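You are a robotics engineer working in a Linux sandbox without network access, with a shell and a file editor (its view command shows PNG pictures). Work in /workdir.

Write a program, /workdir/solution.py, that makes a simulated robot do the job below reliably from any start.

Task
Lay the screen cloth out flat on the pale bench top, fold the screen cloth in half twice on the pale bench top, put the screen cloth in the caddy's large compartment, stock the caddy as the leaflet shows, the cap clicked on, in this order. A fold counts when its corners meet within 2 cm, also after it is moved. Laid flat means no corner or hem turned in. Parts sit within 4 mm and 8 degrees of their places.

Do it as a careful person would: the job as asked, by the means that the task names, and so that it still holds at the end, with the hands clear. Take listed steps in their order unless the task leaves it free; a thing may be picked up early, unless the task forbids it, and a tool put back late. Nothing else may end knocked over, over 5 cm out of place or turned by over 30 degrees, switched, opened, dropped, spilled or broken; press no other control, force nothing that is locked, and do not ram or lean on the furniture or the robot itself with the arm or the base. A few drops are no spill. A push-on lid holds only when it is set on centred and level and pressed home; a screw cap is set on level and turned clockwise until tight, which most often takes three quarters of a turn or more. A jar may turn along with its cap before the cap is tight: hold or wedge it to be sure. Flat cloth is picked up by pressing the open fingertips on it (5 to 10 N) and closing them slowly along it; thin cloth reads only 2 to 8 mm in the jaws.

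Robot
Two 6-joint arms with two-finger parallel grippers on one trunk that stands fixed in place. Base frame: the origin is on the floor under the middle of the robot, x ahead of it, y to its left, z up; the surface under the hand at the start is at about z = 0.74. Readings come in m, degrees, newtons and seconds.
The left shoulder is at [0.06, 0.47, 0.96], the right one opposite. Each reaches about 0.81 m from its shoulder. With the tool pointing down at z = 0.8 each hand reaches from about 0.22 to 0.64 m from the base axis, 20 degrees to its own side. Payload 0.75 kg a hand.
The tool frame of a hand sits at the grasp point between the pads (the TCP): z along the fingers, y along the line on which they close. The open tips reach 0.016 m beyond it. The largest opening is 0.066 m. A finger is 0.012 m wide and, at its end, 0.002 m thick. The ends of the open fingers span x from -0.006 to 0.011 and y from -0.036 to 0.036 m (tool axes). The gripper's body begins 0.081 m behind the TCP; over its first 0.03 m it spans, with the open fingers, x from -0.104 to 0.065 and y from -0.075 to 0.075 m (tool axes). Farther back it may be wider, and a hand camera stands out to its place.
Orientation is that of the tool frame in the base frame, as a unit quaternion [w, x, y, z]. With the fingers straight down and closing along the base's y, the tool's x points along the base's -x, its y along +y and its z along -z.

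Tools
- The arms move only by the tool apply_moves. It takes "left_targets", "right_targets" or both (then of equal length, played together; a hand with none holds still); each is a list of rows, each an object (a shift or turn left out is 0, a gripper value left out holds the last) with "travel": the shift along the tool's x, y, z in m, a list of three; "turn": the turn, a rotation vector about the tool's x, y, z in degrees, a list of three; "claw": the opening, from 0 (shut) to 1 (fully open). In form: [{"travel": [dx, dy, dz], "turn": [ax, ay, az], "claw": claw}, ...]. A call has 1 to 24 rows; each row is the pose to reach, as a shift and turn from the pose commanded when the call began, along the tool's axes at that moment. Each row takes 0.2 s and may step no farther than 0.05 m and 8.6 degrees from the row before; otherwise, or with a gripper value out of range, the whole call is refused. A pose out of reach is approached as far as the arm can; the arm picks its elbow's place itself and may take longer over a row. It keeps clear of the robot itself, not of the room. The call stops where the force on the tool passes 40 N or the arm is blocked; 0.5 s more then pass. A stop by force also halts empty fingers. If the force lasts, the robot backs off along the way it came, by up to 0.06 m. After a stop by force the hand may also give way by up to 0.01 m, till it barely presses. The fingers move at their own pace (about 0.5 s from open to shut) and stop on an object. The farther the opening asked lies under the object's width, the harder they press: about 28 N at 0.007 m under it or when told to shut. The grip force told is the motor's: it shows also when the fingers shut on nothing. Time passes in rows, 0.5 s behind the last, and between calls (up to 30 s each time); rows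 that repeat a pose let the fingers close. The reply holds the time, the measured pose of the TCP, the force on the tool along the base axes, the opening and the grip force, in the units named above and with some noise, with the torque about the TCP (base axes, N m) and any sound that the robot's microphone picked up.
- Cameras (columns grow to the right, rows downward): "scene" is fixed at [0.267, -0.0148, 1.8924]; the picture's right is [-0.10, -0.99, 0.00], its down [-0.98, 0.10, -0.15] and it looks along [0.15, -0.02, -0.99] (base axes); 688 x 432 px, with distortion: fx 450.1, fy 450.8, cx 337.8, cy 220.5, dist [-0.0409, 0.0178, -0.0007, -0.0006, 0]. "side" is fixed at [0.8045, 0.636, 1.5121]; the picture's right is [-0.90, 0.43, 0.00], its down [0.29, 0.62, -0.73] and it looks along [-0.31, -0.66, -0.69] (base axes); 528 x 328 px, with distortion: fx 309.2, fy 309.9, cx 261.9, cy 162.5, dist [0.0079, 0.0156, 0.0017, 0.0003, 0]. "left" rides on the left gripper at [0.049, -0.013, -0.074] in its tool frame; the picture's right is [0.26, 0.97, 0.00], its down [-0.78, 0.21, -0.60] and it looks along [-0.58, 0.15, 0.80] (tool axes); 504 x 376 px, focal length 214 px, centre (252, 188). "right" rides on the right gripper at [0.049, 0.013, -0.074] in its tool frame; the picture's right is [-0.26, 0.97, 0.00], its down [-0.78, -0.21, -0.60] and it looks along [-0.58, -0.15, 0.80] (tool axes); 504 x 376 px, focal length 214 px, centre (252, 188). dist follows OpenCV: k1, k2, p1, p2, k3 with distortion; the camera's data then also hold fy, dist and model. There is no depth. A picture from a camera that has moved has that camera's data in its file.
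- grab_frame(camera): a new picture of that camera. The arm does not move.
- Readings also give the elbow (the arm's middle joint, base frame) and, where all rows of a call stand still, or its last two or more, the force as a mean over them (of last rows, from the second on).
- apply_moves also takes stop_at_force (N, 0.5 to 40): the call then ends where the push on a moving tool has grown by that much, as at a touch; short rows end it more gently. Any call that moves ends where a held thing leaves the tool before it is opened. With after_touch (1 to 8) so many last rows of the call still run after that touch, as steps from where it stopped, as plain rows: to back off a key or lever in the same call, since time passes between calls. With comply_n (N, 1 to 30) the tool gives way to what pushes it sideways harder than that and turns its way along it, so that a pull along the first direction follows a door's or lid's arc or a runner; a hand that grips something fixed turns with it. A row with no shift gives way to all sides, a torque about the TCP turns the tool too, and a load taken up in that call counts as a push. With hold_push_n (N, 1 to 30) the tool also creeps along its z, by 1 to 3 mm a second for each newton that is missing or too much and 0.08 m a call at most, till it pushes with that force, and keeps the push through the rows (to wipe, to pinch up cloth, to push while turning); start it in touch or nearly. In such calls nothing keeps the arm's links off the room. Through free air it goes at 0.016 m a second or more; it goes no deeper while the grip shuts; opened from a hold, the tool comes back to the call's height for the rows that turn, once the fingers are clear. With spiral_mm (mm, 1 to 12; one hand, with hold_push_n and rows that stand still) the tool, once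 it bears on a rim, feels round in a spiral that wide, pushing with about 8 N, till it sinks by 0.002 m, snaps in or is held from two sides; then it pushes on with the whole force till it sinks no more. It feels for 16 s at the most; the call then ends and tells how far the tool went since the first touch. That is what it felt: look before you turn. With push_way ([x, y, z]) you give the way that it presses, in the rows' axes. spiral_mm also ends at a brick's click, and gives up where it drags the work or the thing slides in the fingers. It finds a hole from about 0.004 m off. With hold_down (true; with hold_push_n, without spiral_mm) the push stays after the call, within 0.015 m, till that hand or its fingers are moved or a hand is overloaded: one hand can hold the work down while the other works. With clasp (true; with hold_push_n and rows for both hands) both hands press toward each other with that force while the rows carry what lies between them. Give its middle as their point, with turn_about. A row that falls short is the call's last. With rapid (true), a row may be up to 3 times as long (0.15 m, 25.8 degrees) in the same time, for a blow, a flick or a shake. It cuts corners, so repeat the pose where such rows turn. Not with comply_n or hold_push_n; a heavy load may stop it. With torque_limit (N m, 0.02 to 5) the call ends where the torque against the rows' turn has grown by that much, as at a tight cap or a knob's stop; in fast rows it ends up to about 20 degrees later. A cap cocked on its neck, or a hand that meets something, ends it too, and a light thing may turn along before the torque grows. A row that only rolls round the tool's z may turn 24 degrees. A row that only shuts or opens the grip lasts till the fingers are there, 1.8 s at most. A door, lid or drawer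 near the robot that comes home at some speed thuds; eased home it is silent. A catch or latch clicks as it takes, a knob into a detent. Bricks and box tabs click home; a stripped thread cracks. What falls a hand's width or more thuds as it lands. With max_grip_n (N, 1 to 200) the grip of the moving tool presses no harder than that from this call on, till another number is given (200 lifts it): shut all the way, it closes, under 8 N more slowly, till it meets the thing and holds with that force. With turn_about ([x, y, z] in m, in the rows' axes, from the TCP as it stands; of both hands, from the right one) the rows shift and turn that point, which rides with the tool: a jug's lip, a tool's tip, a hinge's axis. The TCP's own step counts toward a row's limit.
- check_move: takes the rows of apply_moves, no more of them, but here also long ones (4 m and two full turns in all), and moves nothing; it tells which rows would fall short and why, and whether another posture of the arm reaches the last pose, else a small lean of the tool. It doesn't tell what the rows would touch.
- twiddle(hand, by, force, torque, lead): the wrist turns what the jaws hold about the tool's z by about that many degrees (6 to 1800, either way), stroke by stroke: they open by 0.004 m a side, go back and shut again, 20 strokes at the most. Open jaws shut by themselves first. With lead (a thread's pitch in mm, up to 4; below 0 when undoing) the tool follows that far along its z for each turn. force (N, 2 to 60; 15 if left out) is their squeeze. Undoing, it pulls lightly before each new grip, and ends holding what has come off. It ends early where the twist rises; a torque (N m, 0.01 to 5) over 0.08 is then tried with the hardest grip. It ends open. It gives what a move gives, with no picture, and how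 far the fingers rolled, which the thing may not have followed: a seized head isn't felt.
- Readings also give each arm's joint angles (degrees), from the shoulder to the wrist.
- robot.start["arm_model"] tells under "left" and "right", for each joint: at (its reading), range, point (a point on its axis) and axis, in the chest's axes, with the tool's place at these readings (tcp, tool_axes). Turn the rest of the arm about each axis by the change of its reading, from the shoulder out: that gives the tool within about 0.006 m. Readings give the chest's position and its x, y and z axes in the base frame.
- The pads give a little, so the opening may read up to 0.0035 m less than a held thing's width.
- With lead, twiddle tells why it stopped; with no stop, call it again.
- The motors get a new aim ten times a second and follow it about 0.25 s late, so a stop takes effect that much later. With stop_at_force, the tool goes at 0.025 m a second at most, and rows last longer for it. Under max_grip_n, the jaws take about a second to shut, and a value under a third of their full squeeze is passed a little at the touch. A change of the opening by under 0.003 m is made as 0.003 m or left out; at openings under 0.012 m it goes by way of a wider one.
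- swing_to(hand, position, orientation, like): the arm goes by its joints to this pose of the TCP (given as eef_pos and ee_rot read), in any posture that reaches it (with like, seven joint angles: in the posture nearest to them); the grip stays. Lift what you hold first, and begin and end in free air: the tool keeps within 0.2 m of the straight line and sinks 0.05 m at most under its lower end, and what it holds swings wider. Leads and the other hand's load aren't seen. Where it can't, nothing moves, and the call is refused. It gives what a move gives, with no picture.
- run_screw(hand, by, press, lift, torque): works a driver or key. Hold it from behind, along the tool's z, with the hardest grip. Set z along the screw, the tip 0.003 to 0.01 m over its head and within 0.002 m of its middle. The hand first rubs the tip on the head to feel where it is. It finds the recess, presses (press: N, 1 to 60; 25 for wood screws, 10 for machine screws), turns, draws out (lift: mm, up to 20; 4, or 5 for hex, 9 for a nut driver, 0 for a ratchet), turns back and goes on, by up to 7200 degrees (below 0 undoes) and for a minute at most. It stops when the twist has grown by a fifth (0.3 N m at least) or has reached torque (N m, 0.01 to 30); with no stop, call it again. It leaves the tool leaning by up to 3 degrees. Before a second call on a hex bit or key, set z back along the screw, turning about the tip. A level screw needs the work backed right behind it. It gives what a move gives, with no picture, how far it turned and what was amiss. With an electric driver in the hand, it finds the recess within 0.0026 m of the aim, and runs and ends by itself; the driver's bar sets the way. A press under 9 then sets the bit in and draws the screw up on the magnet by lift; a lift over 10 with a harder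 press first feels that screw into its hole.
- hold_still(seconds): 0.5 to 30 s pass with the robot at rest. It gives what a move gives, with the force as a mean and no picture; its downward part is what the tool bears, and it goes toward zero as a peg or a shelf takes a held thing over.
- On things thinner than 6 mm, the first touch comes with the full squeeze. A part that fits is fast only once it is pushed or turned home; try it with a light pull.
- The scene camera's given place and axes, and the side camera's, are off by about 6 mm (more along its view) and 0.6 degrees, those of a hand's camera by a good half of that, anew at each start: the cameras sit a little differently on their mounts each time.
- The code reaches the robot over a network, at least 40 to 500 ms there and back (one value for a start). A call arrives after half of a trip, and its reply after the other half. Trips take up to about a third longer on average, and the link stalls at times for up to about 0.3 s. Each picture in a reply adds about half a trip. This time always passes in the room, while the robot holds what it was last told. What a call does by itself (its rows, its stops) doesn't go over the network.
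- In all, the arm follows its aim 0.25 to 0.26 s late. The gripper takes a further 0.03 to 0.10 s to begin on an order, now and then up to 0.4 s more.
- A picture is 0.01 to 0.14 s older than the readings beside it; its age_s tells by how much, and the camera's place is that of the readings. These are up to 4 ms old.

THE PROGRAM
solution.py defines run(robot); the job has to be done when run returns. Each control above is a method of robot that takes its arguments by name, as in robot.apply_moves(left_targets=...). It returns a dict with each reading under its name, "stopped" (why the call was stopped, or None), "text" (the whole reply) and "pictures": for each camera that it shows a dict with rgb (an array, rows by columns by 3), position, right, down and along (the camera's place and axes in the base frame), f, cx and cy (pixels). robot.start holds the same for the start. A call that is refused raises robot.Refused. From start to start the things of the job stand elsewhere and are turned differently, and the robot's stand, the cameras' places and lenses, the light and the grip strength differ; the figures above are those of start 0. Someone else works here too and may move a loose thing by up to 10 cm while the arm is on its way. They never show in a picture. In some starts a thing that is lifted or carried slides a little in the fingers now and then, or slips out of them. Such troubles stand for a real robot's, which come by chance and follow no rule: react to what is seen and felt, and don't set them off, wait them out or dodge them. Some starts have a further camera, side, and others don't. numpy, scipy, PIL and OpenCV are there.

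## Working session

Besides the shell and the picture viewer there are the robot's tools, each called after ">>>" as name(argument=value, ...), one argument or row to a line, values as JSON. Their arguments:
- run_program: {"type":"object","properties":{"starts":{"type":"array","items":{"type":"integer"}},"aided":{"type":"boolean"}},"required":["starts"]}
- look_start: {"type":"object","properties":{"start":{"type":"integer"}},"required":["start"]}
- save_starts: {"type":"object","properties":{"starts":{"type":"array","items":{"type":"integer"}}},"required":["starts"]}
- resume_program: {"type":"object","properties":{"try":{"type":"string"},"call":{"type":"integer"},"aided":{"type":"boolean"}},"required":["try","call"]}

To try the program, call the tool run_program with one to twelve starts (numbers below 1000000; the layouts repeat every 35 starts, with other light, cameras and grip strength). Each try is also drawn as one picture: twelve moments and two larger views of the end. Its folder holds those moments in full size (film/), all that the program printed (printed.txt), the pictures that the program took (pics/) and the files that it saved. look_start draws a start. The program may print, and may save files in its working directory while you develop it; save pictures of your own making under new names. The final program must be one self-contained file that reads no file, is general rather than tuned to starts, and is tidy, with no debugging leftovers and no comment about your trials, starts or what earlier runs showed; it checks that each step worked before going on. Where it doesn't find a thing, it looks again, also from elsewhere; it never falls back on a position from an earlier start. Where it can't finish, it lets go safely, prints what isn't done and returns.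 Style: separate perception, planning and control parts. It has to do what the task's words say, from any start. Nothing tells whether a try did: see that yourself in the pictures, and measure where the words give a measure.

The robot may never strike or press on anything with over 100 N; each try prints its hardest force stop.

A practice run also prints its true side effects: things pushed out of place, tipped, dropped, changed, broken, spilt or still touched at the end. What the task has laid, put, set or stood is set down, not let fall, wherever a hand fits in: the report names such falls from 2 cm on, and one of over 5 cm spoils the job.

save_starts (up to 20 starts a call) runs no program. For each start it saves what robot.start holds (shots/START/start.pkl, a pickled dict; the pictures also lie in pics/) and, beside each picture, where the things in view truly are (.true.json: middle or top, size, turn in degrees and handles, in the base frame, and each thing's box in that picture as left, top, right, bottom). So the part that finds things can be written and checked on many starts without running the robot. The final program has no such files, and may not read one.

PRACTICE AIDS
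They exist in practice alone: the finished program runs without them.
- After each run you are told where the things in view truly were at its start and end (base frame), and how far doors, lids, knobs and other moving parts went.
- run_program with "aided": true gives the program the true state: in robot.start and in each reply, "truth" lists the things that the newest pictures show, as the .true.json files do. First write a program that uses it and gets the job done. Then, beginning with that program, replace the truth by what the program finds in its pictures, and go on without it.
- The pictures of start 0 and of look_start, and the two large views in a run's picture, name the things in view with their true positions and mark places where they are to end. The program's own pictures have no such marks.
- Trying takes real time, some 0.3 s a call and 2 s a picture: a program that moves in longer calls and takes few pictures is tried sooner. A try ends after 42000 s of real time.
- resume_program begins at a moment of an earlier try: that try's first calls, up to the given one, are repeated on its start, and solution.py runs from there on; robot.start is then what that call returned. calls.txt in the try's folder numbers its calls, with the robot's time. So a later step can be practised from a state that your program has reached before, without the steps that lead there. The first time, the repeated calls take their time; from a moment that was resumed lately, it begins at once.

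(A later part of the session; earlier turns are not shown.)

```bash
cd /workdir; cat src/00_head.py src/30_plan_base.py src/31_plan_hands.py src/33_plan_cloth.py
```

```text
"""Spread and fold the screen cloth, put it in the caddy, and stock the caddy.

The file has five parts: geometry, perception, planning, control and the job.
Lengths are in metres, angles in degrees unless a name or a comment says otherwise.
"""
import copy
import itertools
from dataclasses import dataclass, field, replace

import cv2
import numpy as np
from scipy.ndimage import map_coordinates
from scipy.optimize import brentq, least_squares, minimize
from scipy.spatial.distance import cdist
from scipy.spatial.transform import Rotation

BENCH_Z = 0.74
SIDES = ("left", "right")
UP = np.array([0.0, 0.0, 1.0])


class Trouble(Exception):
    """A step could not be done."""


class Mishap(Trouble):
    """Something went wrong that a fresh look and another try may mend."""


# ======================================================================================
# Planning: reach, room and ways through free air
# ======================================================================================

JOINT_LIMITS = np.array([[-165, 165], [-98, 67.5], [20, 170], [-120, 120], [12, 120], [-168, 168]])
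SAFE_Z = BENCH_Z + 0.16           # empty fingertips at this height pass over all that stands near


def reach_left(errors, pose):
    """How many degrees the tightest joint has to spare at a pose; negative out of reach."""
    joints = errors.motor_angles(pose)
    return float(min((joints - JOINT_LIMITS[:, 0]).min(), (JOINT_LIMITS[:, 1] - joints).min()))


def ball_box(low, high, radius):
    """Balls (x, y, z, radius) that fill a box."""
    ticks = [np.linspace(a + radius, b - radius, int(np.ceil((b - a) / radius / 1.3))) for a, b in zip(low, high)]
    return np.array([[*centre, radius * 1.1] for centre in itertools.product(*ticks)])


HAND_BALLS = np.vstack([ball_box([-0.042, -0.075, -0.125], [0.042, 0.075, -0.081], 0.02),
                        ball_box([-0.04, -0.04, -0.2], [0.04, 0.04, -0.125], 0.035),
                        ball_box([-0.116, -0.026, -0.145], [-0.04, 0.026, -0.085], 0.025),
                        ball_box([0.03, -0.03, -0.11], [0.068, 0.03, -0.066], 0.018), [[0, 0, -HAND, 0.042]]])


def hand_balls(pose, opening):
    """The hand as balls (x, y, z, radius) in the base frame. The fingers taper towards their tips."""
    rise = np.array([0.002, 0.008, 0.015, 0.024, 0.035, 0.048, 0.063, 0.08])
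    radius = 0.002 + 0.19 * rise
    fingers = [np.c_[TIP[0] + edge * 0.004 + 0 * rise, sign * (opening / 2 + radius), TIP[2] - rise, radius]
               for sign in (-1, 1) for edge in (-1, 1)]
    balls = np.vstack([*fingers, HAND_BALLS])
    return np.c_[pose.point(balls[:, :3]), balls[:, 3]]


def arm_balls(side, pose, opening=FULL_OPENING):
    joints, wrist = inverse(side, pose), pose.place - HAND * pose.axes[:, 2]
    elbow = SHOULDER[side] + rot_z(MIRROR[side] * joints[0]) @ rot_y(joints[1]) @ UPPER_ARM
    return np.vstack([hand_balls(pose, opening), np.c_[np.linspace(wrist, elbow, 7), np.full(7, 0.042)]])


def arms_apart(poses):
    left, right = (arm_balls(side, poses[side]) for side in SIDES)
    return float((cdist(left[:, :3], right[:, :3]) - left[:, 3:] - right[:, 3]).min())


def clearance(balls, solids):
    """The least distance between the balls and the solids, as far as it is under 0.03."""
    low, high = (balls[:, :3] - balls[:, 3:]).min(0), (balls[:, :3] + balls[:, 3:]).max(0)
    middle, extent = (low + high)[:2] / 2, length(high[:2] - low[:2]) / 2
    near = [solid for solid in solids if solid.top > low[2] - 0.03
            and np.hypot(*(solid.middle[:2] - middle)) < extent + np.hypot(*solid.half) + solid.radius + 0.03]
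    return min([float((solid.distance(balls[:, :3]) - balls[:, 3]).min()) for solid in near], default=0.03)


def polar_pose(side, azimuth, reach, z, lean=0.0, twist=0.0):
    """A pose at an azimuth (towards the robot's middle) and a reach from the shoulder."""
    yaw = MIRROR[side] * azimuth
    return Pose(at_height(SHOULDER[side][:2] + reach * direction(yaw), z),
                hand_axes(yaw, lean) @ rot_z(-MIRROR[side] * twist))


def stowed(side):
    """Over the robot's own base, where the hand hides nothing of the bench."""
    return polar_pose(side, 88, 0.24, 1.04)


def paths_apart(paths):
    """The least distance between the arms as they follow their paths row by row."""
    count = max(len(path) for path in paths.values())
    return min(arms_apart({side: path[min(row, len(path) - 1)] for side, path in paths.items()}) for row in range(count))


def transit(starts, goals, speed):
    """Paths that take the hands to their goals, one waiting for the other where they would meet."""
    paths = {side: around(side, starts[side], goals[side], speed) if side in goals else [starts[side]] for side in SIDES}
    options = [paths] + [{**paths, side: [starts[side]] * wait + paths[side]} for wait in (4, 8, 16, 32) for side in goals]
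    for option in options:
        if paths_apart(option) > 0.015:
            return {side: option[side] for side in goals}
    return None


# ======================================================================================
# Planning: pinches, and ways for one or two hands that hold the cloth
# ======================================================================================

PINCH_OPENING = 0.035
ROW_STEP = 0.03
WRIST_REACH = 0.592


def lean_to_reach(side, tips, hand=HAND + TIP[2], reach=WRIST_REACH):
    """How far the fingers must lean away from the shoulder to bring their tips to these points; 180 out of reach."""
    way = np.asarray(tips) - SHOULDER[side]
    share = (length(way) ** 2 + hand ** 2 - reach ** 2) / (2 * hand * length(way))
    lean = np.degrees(np.arctan2(way[..., 2], length(way[..., :2])) + np.arcsin(np.clip(share, -1, 1)))
    return np.where(share < 0.99, lean, 180.0)


def reaching(errors, tip, yaw, tilt=0.0, roll=0.0):
    """A pose with the fingers tilted towards the heading yaw and rolled to the right of it,
    and leaning outwards no more than they must; or None."""
    radial = rot_z(heading(tip - SHOULDER[errors.side]))
    axes = radial.T @ hand_axes(yaw, tilt) @ rot_x(roll)
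    out, across, up = axes[:, 2] * (HAND + TIP[2])
    least = lean_to_reach(errors.side, tip, np.hypot(out, up), np.sqrt(WRIST_REACH ** 2 - across ** 2))
    for lean in np.arange(max(least - np.degrees(np.arctan2(out, -up)), 0), 95, 2.0):
        pose = Pose.with_tip(tip, radial @ rot_y(-lean) @ axes)
        if reach_left(errors, pose) > 1.5:
            return pose
    return None


def level_tilt(side, tip, yaw):
    """The least tilt with which level fingertips reach a point; 0 if there is none."""
    tilts = np.array(sorted(range(-32, 42, 2), key=abs))
    wrists = [Pose.with_tip(tip, hand_axes(yaw, tilt)).point([0, 0, -HAND]) for tilt in tilts]
    return float(tilts[np.argmax(length(np.array(wrists) - SHOULDER[side]) < WRIST_REACH)])


def filled_in(keys, turning=6.0):
    """Rows from key to key; a key is x, y, z, a heading, and anything else that changes evenly."""
    keys = np.array(keys, float)
    counts = np.maximum(length(np.diff(keys[:, :3], axis=0)) / ROW_STEP, abs(np.diff(keys[:, 3])) / turning).astype(int) + 1
    return np.vstack([np.linspace(a, b, count + 1)[1:] for a, b, count in zip(keys, keys[1:], counts)])


def hand_path(errors, rows):
    """Poses for rows of x, y, z, yaw, tilt and perhaps roll; None if one is out of reach."""
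    path = []
    for row in rows:
        path.append(reaching(errors, np.array(row[:3]), *row[3:]))
        if path[-1] is None:
            return None
    return path


def bar_tip(side, key):
    """Where a hand's tips are for a key of the bar: the middle, heading and length of the line from left to right."""
    return np.r_[key[:2] + MIRROR[side] * key[4] / 2 * direction(key[3]), key[2]]


def bar_paths(errors, keys, twists, tilts=(0, 0)):
    """Poses of both hands for keys of the bar. Near the bench they tilt further, if that keeps the fingertips level."""
    paths = {}
    low = np.array(keys)[:, 2] < BENCH_Z + 0.05
    level = [max([tilt] + [level_tilt(side, bar_tip(side, key), key[3] + twists[side]) for key in np.array(keys)[low]], key=abs)
             for side, tilt in zip(SIDES, tilts)]
    rows = filled_in(np.c_[keys, np.where(low[:, None], level, tilts)])
    for i, side in enumerate(SIDES):
        paths[side] = hand_path(errors[side], [[*bar_tip(side, row), row[3] + twists[side], row[5 + i]] for row in rows])
        if paths[side] is None:
            return None
    return paths


def paths_clear(paths, solids, margin=0.003):
    """Whether there are paths, and hands with shut fingers keep clear of each other and of the solids on them."""
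    if paths is None or None in paths.values():
        return False
    some = {side: path[::-2] for side, path in paths.items()}
    return (all(clearance(hand_balls(pose, 0.004), solids) > margin for path in some.values() for pose in path)
            and (len(some) == 1 or paths_apart(some) > 0.008))


@dataclass
class Spot:
    """A place on the cloth to pinch. The fingers raise a ridge with this heading, give or take the slack."""
    place: np.ndarray
    ridge: float
    slack: float = 30.0
    opening: float = PINCH_OPENING
    floor: float = BENCH_Z


@dataclass
class Pinch:
    """A way to pinch a spot with both fingertips on the bench."""
    place: np.ndarray
    yaw: float
    tilt: float
    opening: float
    cost: float = 0.0
    floor: float = BENCH_Z
    roll: float = 0.0

    def above(self, height):
        """The pose with the fingertips' lowest edge so high over the floor."""
        lowest = 0.005 * abs(np.sin(np.radians(self.tilt)))
        return Pose.with_tip(at_height(self.place, self.floor + height + lowest), hand_axes(self.yaw, self.tilt) @ rot_x(self.roll))

    def dipping(self, way, angle):
        """The same with the hand rolled, so that the finger on the side of the heading way is the lower."""
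        return replace(self, roll=angle * np.sign(wrap(way - self.yaw)))

    def key(self, height):
        return [*self.place, self.floor + height, self.yaw, self.tilt]

    def hovering(self, errors):
        return reaching(errors, at_height(self.place, SAFE_Z), self.yaw, self.tilt)

    def possible(self, errors, solids):
        return (all(reach_left(errors, self.above(height)) > 1 for height in (-0.004, 0.035))
                and self.hovering(errors) is not None
                and all(clearance(hand_balls(self.above(height), self.opening + 0.004), solids) > 0.003
                        for height in (0, 0.03, 0.07)))


def pinches(errors, spot, solids):
    """The ways for one hand to pinch a spot, best first."""
    found, radial = [], heading(spot.place - SHOULDER[errors.side][:2])
    if lean_to_reach(errors.side, at_height(spot.place, BENCH_Z)) > 42:
        return found
    for flip, off in itertools.product((0, 180), np.arange(-90, 90, 15.0)):
        yaw = radial + wrap(spot.ridge + flip + off - radial)
        least = level_tilt(errors.side, at_height(spot.place, BENCH_Z), yaw)
        for tilt in (least, least + np.copysign(12, least)) if abs(off) <= spot.slack else ():
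            cost = (off / 40) ** 2 + (tilt / 35) ** 2 + ((yaw - radial) / 200) ** 2
            option = Pinch(spot.place, yaw, tilt, spot.opening, cost, spot.floor)
            if abs(tilt) < 42 and option.possible(errors, solids):
                found.append(option)
                break
    return sorted(found, key=lambda option: option.cost)


def both_fit(errors, grips):
    """Whether the hands can come to their pinches together."""
    over = {side: grip.hovering(errors[side]) for side, grip in grips.items()}
    return (min(arms_apart(over), arms_apart({side: grip.above(0) for side, grip in grips.items()})) > 0.016
            and transit({side: stowed(side) for side in SIDES}, over, 0.25) is not None)


def pinch_pairs(errors, spots, solids):
    """The ways to pinch two spots, the first with the left hand, best first."""
    left = pinches(errors["left"], spots[0], solids)
    right = pinches(errors["right"], spots[1], solids) if left else []
    for pair in sorted(itertools.product(left, right), key=lambda pair: pair[0].cost + pair[1].cost):
        if both_fit(errors, dict(zip(SIDES, pair))):
            yield dict(zip(SIDES, pair))


def bar_between(grips, height=0.0):
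    """The key of the bar between two pinches, and each hand's yaw against it."""
    left, right = (grips[side].place for side in SIDES)
    way = -90 + wrap(heading(right - left) + 90)
    return np.r_[(left + right) / 2, BENCH_Z + height, way, length(right - left)], {side: grips[side].yaw - way for side in SIDES}


def room_at(bench, places):
    """How far places on the bench are from its edges and from the things on it."""
    solids = [bench.tray, bench.caddy, *bench.standing()]
    return np.min([solid.beside(places) - 0.06 * (solid.top > CARRY_Z) for solid in solids]
                  + [places[..., 0] - bench.corner[0] + 0.005, bench.corner[0] + 0.46 - places[..., 0]], axis=0)


def over_work_area(errors, bench, z):
    place = bench.work_area().middle / 2 + [0.18, 0.01 - 0.05 * MIRROR[errors.side]]
    return reaching(errors, at_height(place, z), heading(place - SHOULDER[errors.side][:2]))


def paying_out(hang, end=0.008, drag=0.0):
    """Ways back from the end, and heights, along which a hanging cloth first grazes the bench and is then paid out.
    With drag it is drawn along for longer, which sweeps its lower corners out behind it."""
    return [(hang + 0.04 + 2 * drag, hang + 0.012), (hang - 0.025 + drag, hang - 0.02),
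            (0.42 * hang + drag / 2, max(0.55 * hang, end + 0.03)), (0.0, end)]


@dataclass
class Trail:
    """How a hanging cloth is to be laid down behind the fingertips."""
    steps: list             # the fingertips' ways back from the end, and their heights
    shape: list             # the cloth's outline about the end: ahead, to the left
    ways: dict              # the headings in which the fingertips may travel, each with a cost
    near: tuple = None      # where the end should be, if that matters

    def keys(self, end, way, *rest):
        return np.array([[*(end - back * direction(way)), BENCH_Z + height, *rest] for back, height in self.steps])

    def sites(self, bench, sides, gap=0.0):
        """Costs, ends and headings, best first."""
        grid = Grid(bench.place(0.02, 0.84), bench.place(0.42, 0.26), 0.0125)
        ends, sites = grid.xy.reshape(-1, 2), []
        outline = resampled(np.array(self.shape), 0.03)
        astray = 0 if self.near is None else (length(ends - self.near) / 0.08) ** 2
        for way, cost in self.ways.items():
            room = room_at(bench, ends[:, None] + outline @ rot_z(way)[:2, :2].T).min(1)
            cost = cost + astray + (np.maximum(0.022 - room, 0) / 0.012) ** 2
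            for side, (back, height) in itertools.product(sides, (self.steps[0], (0, 0.008))):
                tips = ends - back * direction(way) + [0, -MIRROR[side] * gap / 2] @ rot_z(wrap(way, 180))[:2, :2].T
< truncated lines 321-322 >
...lse 90))
                cost = cost + (np.maximum(tips[:, 0] - bench.corner[0] - 0.44, 0) / 0.01) ** 2 + (np.maximum(0.23 - tips[:, 0], 0) / 0.02) ** 2
            sites += [(cost[i], ends[i], way) for i in np.argsort(cost)[:40:5]]
        return sorted(sites, key=lambda site: site[0])


# ======================================================================================
# Planning: spreading the cloth
# ======================================================================================

TUNE = dict(inset=0.023, side=0.013, press=3.0, slack=0.002, deep=0.052, opening=0.045, dside=0.018, back=0.7, extra=0.02)
HEM_GAP = CLOTH_SIDE - 0.024      # between two pinches at the ends of a hem
TOWARDS = {180 + turn: (turn / 25) ** 2 for turn in range(-40, 41, 10)}
AWAY = {turn: (turn / 25) ** 2 for turn in range(-40, 41, 10)}


def tip_spot(cloth, tip, ridge, slack, inset=0.027):
    return Spot(cloth.points[tip] - inset * cloth.outward(tip), ridge, slack)


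def hem_spots(cloth, tips):
    """Spots by two tips. At a square corner the pinch lies close to the side, clear of the hem between them."""
    ends = cloth.points[list(tips)]
    full = np.array([cloth.full_corner(tip) for tip in tips])
    ends = np.where(length(full - ends)[:, None] < 0.009, (full + ends) / 2, ends)
    along = unit(ends[1] - ends[0])
    inward = np.array([-along[1], along[0]]) * np.sign(np.cross(np.r_[along, 0], np.r_[cloth.middle - ends[0], 0])[2])
    spots = []
    for tip, end, way in zip(tips, ends, (along, -along)):
        spot, square = tip_spot(cloth, tip, heading(along), 75), end + TUNE['side'] * way + TUNE['inset'] * inward
        spots.append(replace(spot, place=square) if cloth.depth(square)[0] > 0.009 else spot)
    return spots


def tip_doubt(cloth, tip):
    """What speaks against a tip of the outline being one of the cloth's corners."""
    near, far = cloth.angles(0.018)[tip], cloth.angles(0.045)[tip]
    return (max(near - 105, 0) / 18) ** 2 + (max(far - 100, 0) / 22) ** 2


def tip_pairs(cloth, last_held):
    """Pairs of tips with what speaks against them: the ends of a hem are best, opposite corners next."""
    pairs = []
    for tips in itertools.combinations(cloth.tips()[:8], 2):
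        ends = cloth.points[list(tips)]
        span = length(ends[1] - ends[0])
        hem = ((span - 0.287) / (0.022 if span > 0.287 else 0.04)) ** 2 + min((cloth.bulge(*tips) / 0.025) ** 2, 2.5)
        diagonal = 3.5 + ((span - 0.4) / 0.07) ** 2 + 10 * (cloth.share > 0.62)
        held = (cdist(ends, last_held) < 0.06).any(1).sum()
        pairs.append((min(hem, diagonal) + sum(tip_doubt(cloth, tip) for tip in tips) + (0, 0.5, 8)[held], tips))
    return sorted(pairs, key=lambda pair: pair[0])


def plan_two_hands(errors, bench, last_held):
    """The best two pinches for stretching the cloth; or None."""
    cloth, solids = bench.cloth, bench.solids()
    best = (7.0 if cloth.share < 0.35 else 10.0 if cloth.share < 0.62 else 14.0, None)
    for cost, tips in tip_pairs(cloth, last_held):
        for order in (tips, tips[::-1]) if cost < best[0] else ():
            for grips in itertools.islice(pinch_pairs(errors, hem_spots(cloth, order), solids), 6):
                total = cost + 0.3 * sum(grip.cost for grip in grips.values())
                if total < best[0] and paths_clear(raising_bar(errors, bench, grips)[0], solids):
                    best = total, grips
    log('pairs', [(round(float(c), 1), mm(cloth.points[t[0]]), mm(cloth.points[t[1]])) for c, t in tip_pairs(cloth, last_held)[:3]], 'best %.1f' % best[0])  #D
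    return best[1]


def raising_bar(errors, bench, grips):
    """Paths that lift the cloth by two pinches and bring it before the robot, and the bar's key there."""
    key, twists = bar_between(grips, 0.035)
    top = np.array([bench.corner[0] / 2 + 0.31, bench.work_area().middle[1] / 2 + 0.05, BENCH_Z + 0.34, -90, key[4]])
    halfway = np.r_[0.6 * key[:2] + 0.2 * (bench.cloth.middle + top[:2]), BENCH_Z + 0.2, key[3:]]
    return bar_paths(errors, [key, halfway, top], twists), top


def plan_bar_lay(errors, bench, key, twists, trail, tilts=(0, 0)):
    """Paths that take a cloth that hangs from two hands down to the bench, and their heading; None if there are none."""
    best = np.inf, None
    for cost, end, way in trail.sites(bench, SIDES, key[4])[:30]:
        keys = trail.keys(end, way, wrap(way, 180) - 90, key[4])
        over = np.r_[keys[0, :2], max(keys[0, 2], min(key[2], keys[0, 2] + 0.03)), keys[0, 3:]]
        last = bar_paths(errors, keys[[-1, -1]], twists, tilts) if cost < best[0] else None
        cost += sum((path[-1].axes[2, 1] / 0.08) ** 2 for path in last.values()) if last else np.inf
        if cost < best[0] and paths_clear(paths := bar_paths(errors, [key, over, *keys], twists, tilts), bench.solids()):
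            best = cost, (paths, way)
            log('site', mm(end), way, 'cost %.1f' % cost)  #D
    return best[1]


def whole_hems(cloth, last_held):
    """The ends of the stretches of outline that look like whole hems, with what speaks against each; best first."""
    if cloth.share > 0.7:
        frame = cloth.frame()
        hems = [(frame[[k - 1, k]], 0.0) for k in range(4)]
    else:
        hems = [(cloth.points[list(tips)], 1 + sum(tip_doubt(cloth, tip) for tip in tips))
                for tips in itertools.combinations(cloth.tips()[:8], 2)]
    rated = []
    for ends, doubt in hems:
        doubt += ((length(ends[1] - ends[0]) - 0.29) / 0.015) ** 2 + ((np.minimum(cloth.depth(ends), 0) / 0.02) ** 2).sum()
        doubt += (abs(cloth.depth(np.linspace(*ends, 9)[2:-2])).max() / 0.012) ** 2
        rated.append((doubt + 3.0 * (cdist(ends, last_held) < 0.09).any(1).all(), ends))
    return sorted(rated, key=lambda hem: hem[0])


def deep_spots(cloth, ends, tries):
    """Spots by the two sides, so far inside a hem that a flap of cloth is left beyond the fingers."""
    along = unit(ends[1] - ends[0])
    inward = unit(cloth.middle - ends[0] - along * (along @ (cloth.middle - ends[0])))
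    spots = []
    for end, way in zip(ends, (along, -along)):
        places = end + (TUNE['deep'] + 0.003 * tries) * inward + np.arange(-0.02, 0.06, 0.002)[:, None] * way
        inside = np.min([cloth.depth(places + off * inward) for off in (-0.02, 0, 0.02)], axis=0) > TUNE['dside'] - 0.003 + 0.004 * tries
        spots += [Spot(place, heading(along), 15, TUNE['opening']) for place in places[inside][:1]]
    return spots


def plan_deep_hold(errors, bench, last_held, tries):
    """Pinches well inside a hem that lies out whole; or None."""
    best, solids = (5.0, None), bench.solids()
    for doubt, ends in whole_hems(bench.cloth, last_held):
        spots = deep_spots(bench.cloth, ends, tries) if doubt < best[0] else []
        for order in (spots, spots[::-1]) if len(spots) == 2 else ():
            for grips in itertools.islice(pinch_pairs(errors, order, solids), 6):
                cost = doubt + 0.5 * sum(grip.cost for grip in grips.values())
                if cost < best[0] and paths_clear(raising_bar(errors, bench, grips)[0], solids):
                    best = cost, grips
    log('hems', [(round(float(c), 1), mm(e.mean(0))) for c, e in whole_hems(bench.cloth, last_held)[:4]], 'best %.1f' % best[0])  #D
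    return best[1]


def presses_at(errors, bench, rim, inward, shift):
    """The ways for shut fingers to press on the cloth just inside a point of its rim and shift it, best first."""
    places = rim + np.arange(0.02, 0.1, 0.004)[:, None] * inward
    found, solids = [], bench.solids()
    for place in places[bench.cloth.depth(places) > 0.017][:7:3]:
        for turn in (0, -40, 40, -80, 80) if len(found) < 3 else ():
            yaw = heading(place - SHOULDER[errors.side][:2]) + turn
            tilt = max(level_tilt(errors.side, at_height(at, BENCH_Z - 0.005), yaw) for at in (place, place + shift))
            options = (Pinch(place, yaw, tilt + more, 0.0, ((tilt + more) / 30) ** 2 + (length(place - rim) / 0.04) ** 2 + (turn / 200) ** 2)
                       for more in (0, 15, -15))
            found += itertools.islice((press for press in options if press.possible(errors, solids)
                                       and replace(press, place=place + shift).possible(errors, solids)), 1)
    return sorted(found, key=lambda press: press.cost)


def plan_draw(errors, bench, options):
    """The best of some options (cost, two points of the rim, the ways in from them, their shifts): its points,
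    and the hands' presses and shifts; or None."""
    best = np.inf, None
    for (cost, *ends), order in itertools.product(sorted(options, key=lambda option: option[0]), (1, -1)):
        ways = [presses_at(errors[side], bench, *end) if cost < best[0] else [] for side, *end in zip(SIDES[::order], *ends)]
        for pair in itertools.product(*ways):
            total, presses = cost + pair[0].cost + pair[1].cost, dict(zip(SIDES[::order], pair))
            if total < best[0] and both_fit(errors, presses):
                best = total, (ends[0], presses, dict(zip(SIDES[::order], ends[2])))
    return best[1]


def slack_lines(cloth):
    """Lines across the cloth that are too short, each with its lack. A pull along the weave cannot do harm,
    but a diagonal must not be drawn longer than the weave allows, or it rises in a ridge."""
    frame, weave = cloth.frame(), cloth.weave()
    spans = length(weave[:, :, 1] - weave[:, :, 0])
    diagonal = length(np.minimum(spans.max(1), CLOTH_SIDE - 0.002))
    lines = [(ends, CLOTH_SIDE - span) for ends, span in zip(weave.reshape(-1, 2, 2), spans.flat) if span < CLOTH_SIDE - 0.009]
    return lines + [(ends, min(lack, 0.06)) for ends in (frame[::2], frame[1::2]) if (lack := diagonal - length(ends[1] - ends[0])) > 0.006]


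def plan_pull(errors, bench, in_vain):
    """How to pull the cloth taut along a slack line, unless such a line has been pulled in vain; or None."""
    options = []
    for (ends, lack), share in itertools.product(slack_lines(bench.cloth), (0.5, 0.3, 0.7, 0.1, 0.9)):
        inward = unit(ends[::-1] - ends)
        shifts = -inward * (lack * np.array([[share], [1 - share]]) + TUNE['extra'] / 2)
        cramped = ((np.maximum(0.02 - room_at(bench, ends + shifts), 0) / 0.015) ** 2).sum()
        if all(abs(inward[0] @ unit(other[1] - other[0])) < 0.9 for other in in_vain):
            options.append((cramped + abs(share - 0.5) - lack / 0.008, ends, inward, shifts))
    log('slack', [(mm(e.mean(0)), round(float(heading(e[1] - e[0]))), round(1000 * l)) for e, l in slack_lines(bench.cloth)])  #D
    return plan_draw(errors, bench, options)


def plan_stroke(errors, bench, corner):
    """How one finger pins the cloth inside a turned-up corner while the other sweeps out over it:
    the hand, and its grips at the start and at the end; or None."""
    outward, solids, options = unit(corner - bench.cloth.middle), bench.solids(), []
    width = min(0.02 - 2 * bench.cloth.depth(corner)[0], FULL_OPENING - 0.004)
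    for side in SIDES:
        for end in pinches(errors[side], Spot(corner - (width / 2 - 0.002) * outward, heading(outward) + 90, 15, width + 0.004), solids):
            end = end.dipping(heading(-outward), 3)
            start = replace(end, place=end.place - (end.opening - 0.006) / 2 * outward, opening=0.006)
            options += [(side, start, end)] if start.possible(errors[side], solids) else []
    return min(options, key=lambda option: option[2].cost, default=None)


def plan_slide(errors, bench):
    """How to draw a flat cloth by its leading hem to where it has more room; or None."""
    frame, options = bench.cloth.frame(), []
    room = lambda shift: min(room_at(bench, bench.cloth.points + shift).min(), 0.015)
    for k, turn, way in itertools.product(range(4), (-45, 0, 45), (0.015, 0.03, 0.045)):
        corners = frame[[k - 1, k]]
        ahead = direction(heading(corners.mean(0) - bench.cloth.middle) + turn)
        if room(way * ahead) > room(0) + 0.005:
            options.append(((0.015 - room(way * ahead)) / 0.002 + abs(turn) / 45 + way / 0.03,
                            corners, unit(bench.cloth.middle - corners), np.array([(way + 0.008) * ahead] * 2)))
    return plan_draw(errors, bench, options)


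def sheet_shape(gap, hang, ahead=0.035):
    """The outline of a cloth that trails behind a bar: a triangle behind a long bar, else a rectangle."""
    half = gap / 2 + 0.012
    back = 0.03 if gap > 0.33 else half
    return [(ahead, half), (-hang, back), (-hang, -back), (ahead, -half)]


def inner_spots(bench):
    """Spots well inside a cloth whose tips no hand can get at; they may lie in the caddy or on the tray."""
    cloth = bench.cloth
    places = np.vstack([cloth.middle, (cloth.middle + cloth.points[::len(cloth.points) // 6]) / 2])
    return [Spot(place, 0, 90, 0.045, BENCH_Z + 2 * LINING * (bench.floor_at(place) > BENCH_Z))
            for place in places[(cloth.depth(places) > 0.015) & (bench.floor_at(places) > 0)]]


def plan_one_hand(errors, bench, last_held, tries):
    """A pinch at a tip, and a path that lets the cloth hang from it and lays it out as a strip; or None."""
    cloth, solids, options = bench.cloth, bench.solids(), []
    tips = cloth.tips(widest=170)
    for tip, side in itertools.product(tips[:8], SIDES):
        spot = tip_spot(cloth, tip, heading(cloth.outward(tip)) + 90, 90, 0.025 + 0.006 * min(tries, 3))
        held_before = len(last_held) and length(last_held - spot.place).min() < 0.04
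        merit = length(cloth.points[tip] - cloth.middle) / 0.05 - tip_doubt(cloth, tip) - 3 * held_before
        options += [(0.3 * grip.cost - merit, side, grip) for grip in pinches(errors[side], spot, solids)[:3]]
    for spot, side in itertools.product(inner_spots(bench) if not options else (), SIDES):
        options += [(grip.cost, side, grip) for grip in pinches(errors[side], spot, solids)[:1]]
    hang = 0.385
    for _, side, grip in sorted(options, key=lambda option: option[0]):
        trail = Trail(paying_out(hang, 0.012), [(0.02, 0), (-0.25, 0.07), (-hang, 0), (-0.25, -0.07)],
                      {-MIRROR[side] * way: ((way - 70) / 25) ** 2 for way in range(30, 101, 10)})
        for _, end, way in trail.sites(bench, [side])[:12]:
            top = at_height(cloth.middle, BENCH_Z + hang + 0.13)
            yaw = heading(end - SHOULDER[side][:2]) if abs(wrap(grip.yaw - heading(top - SHOULDER[side]))) < 100 else grip.yaw
            keys = trail.keys(end, way, yaw, 0)
            rising = [grip.key(0.035), [*(grip.place + top[:2]) / 2, BENCH_Z + 0.17, grip.yaw, 0], [*top, yaw, 0],
                      [*(keys[0, :2] + top[:2]) / 2, top[2] - 0.02, yaw, 0]]
            paths = {side: hand_path(errors[side], filled_in([*rising, *keys]))}
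            if paths_clear(paths, solids):
                log('strip', side, mm(grip.place), round(grip.yaw), grip.tilt, mm(end), way)  #D
                return {side: grip}, paths
    return None
```

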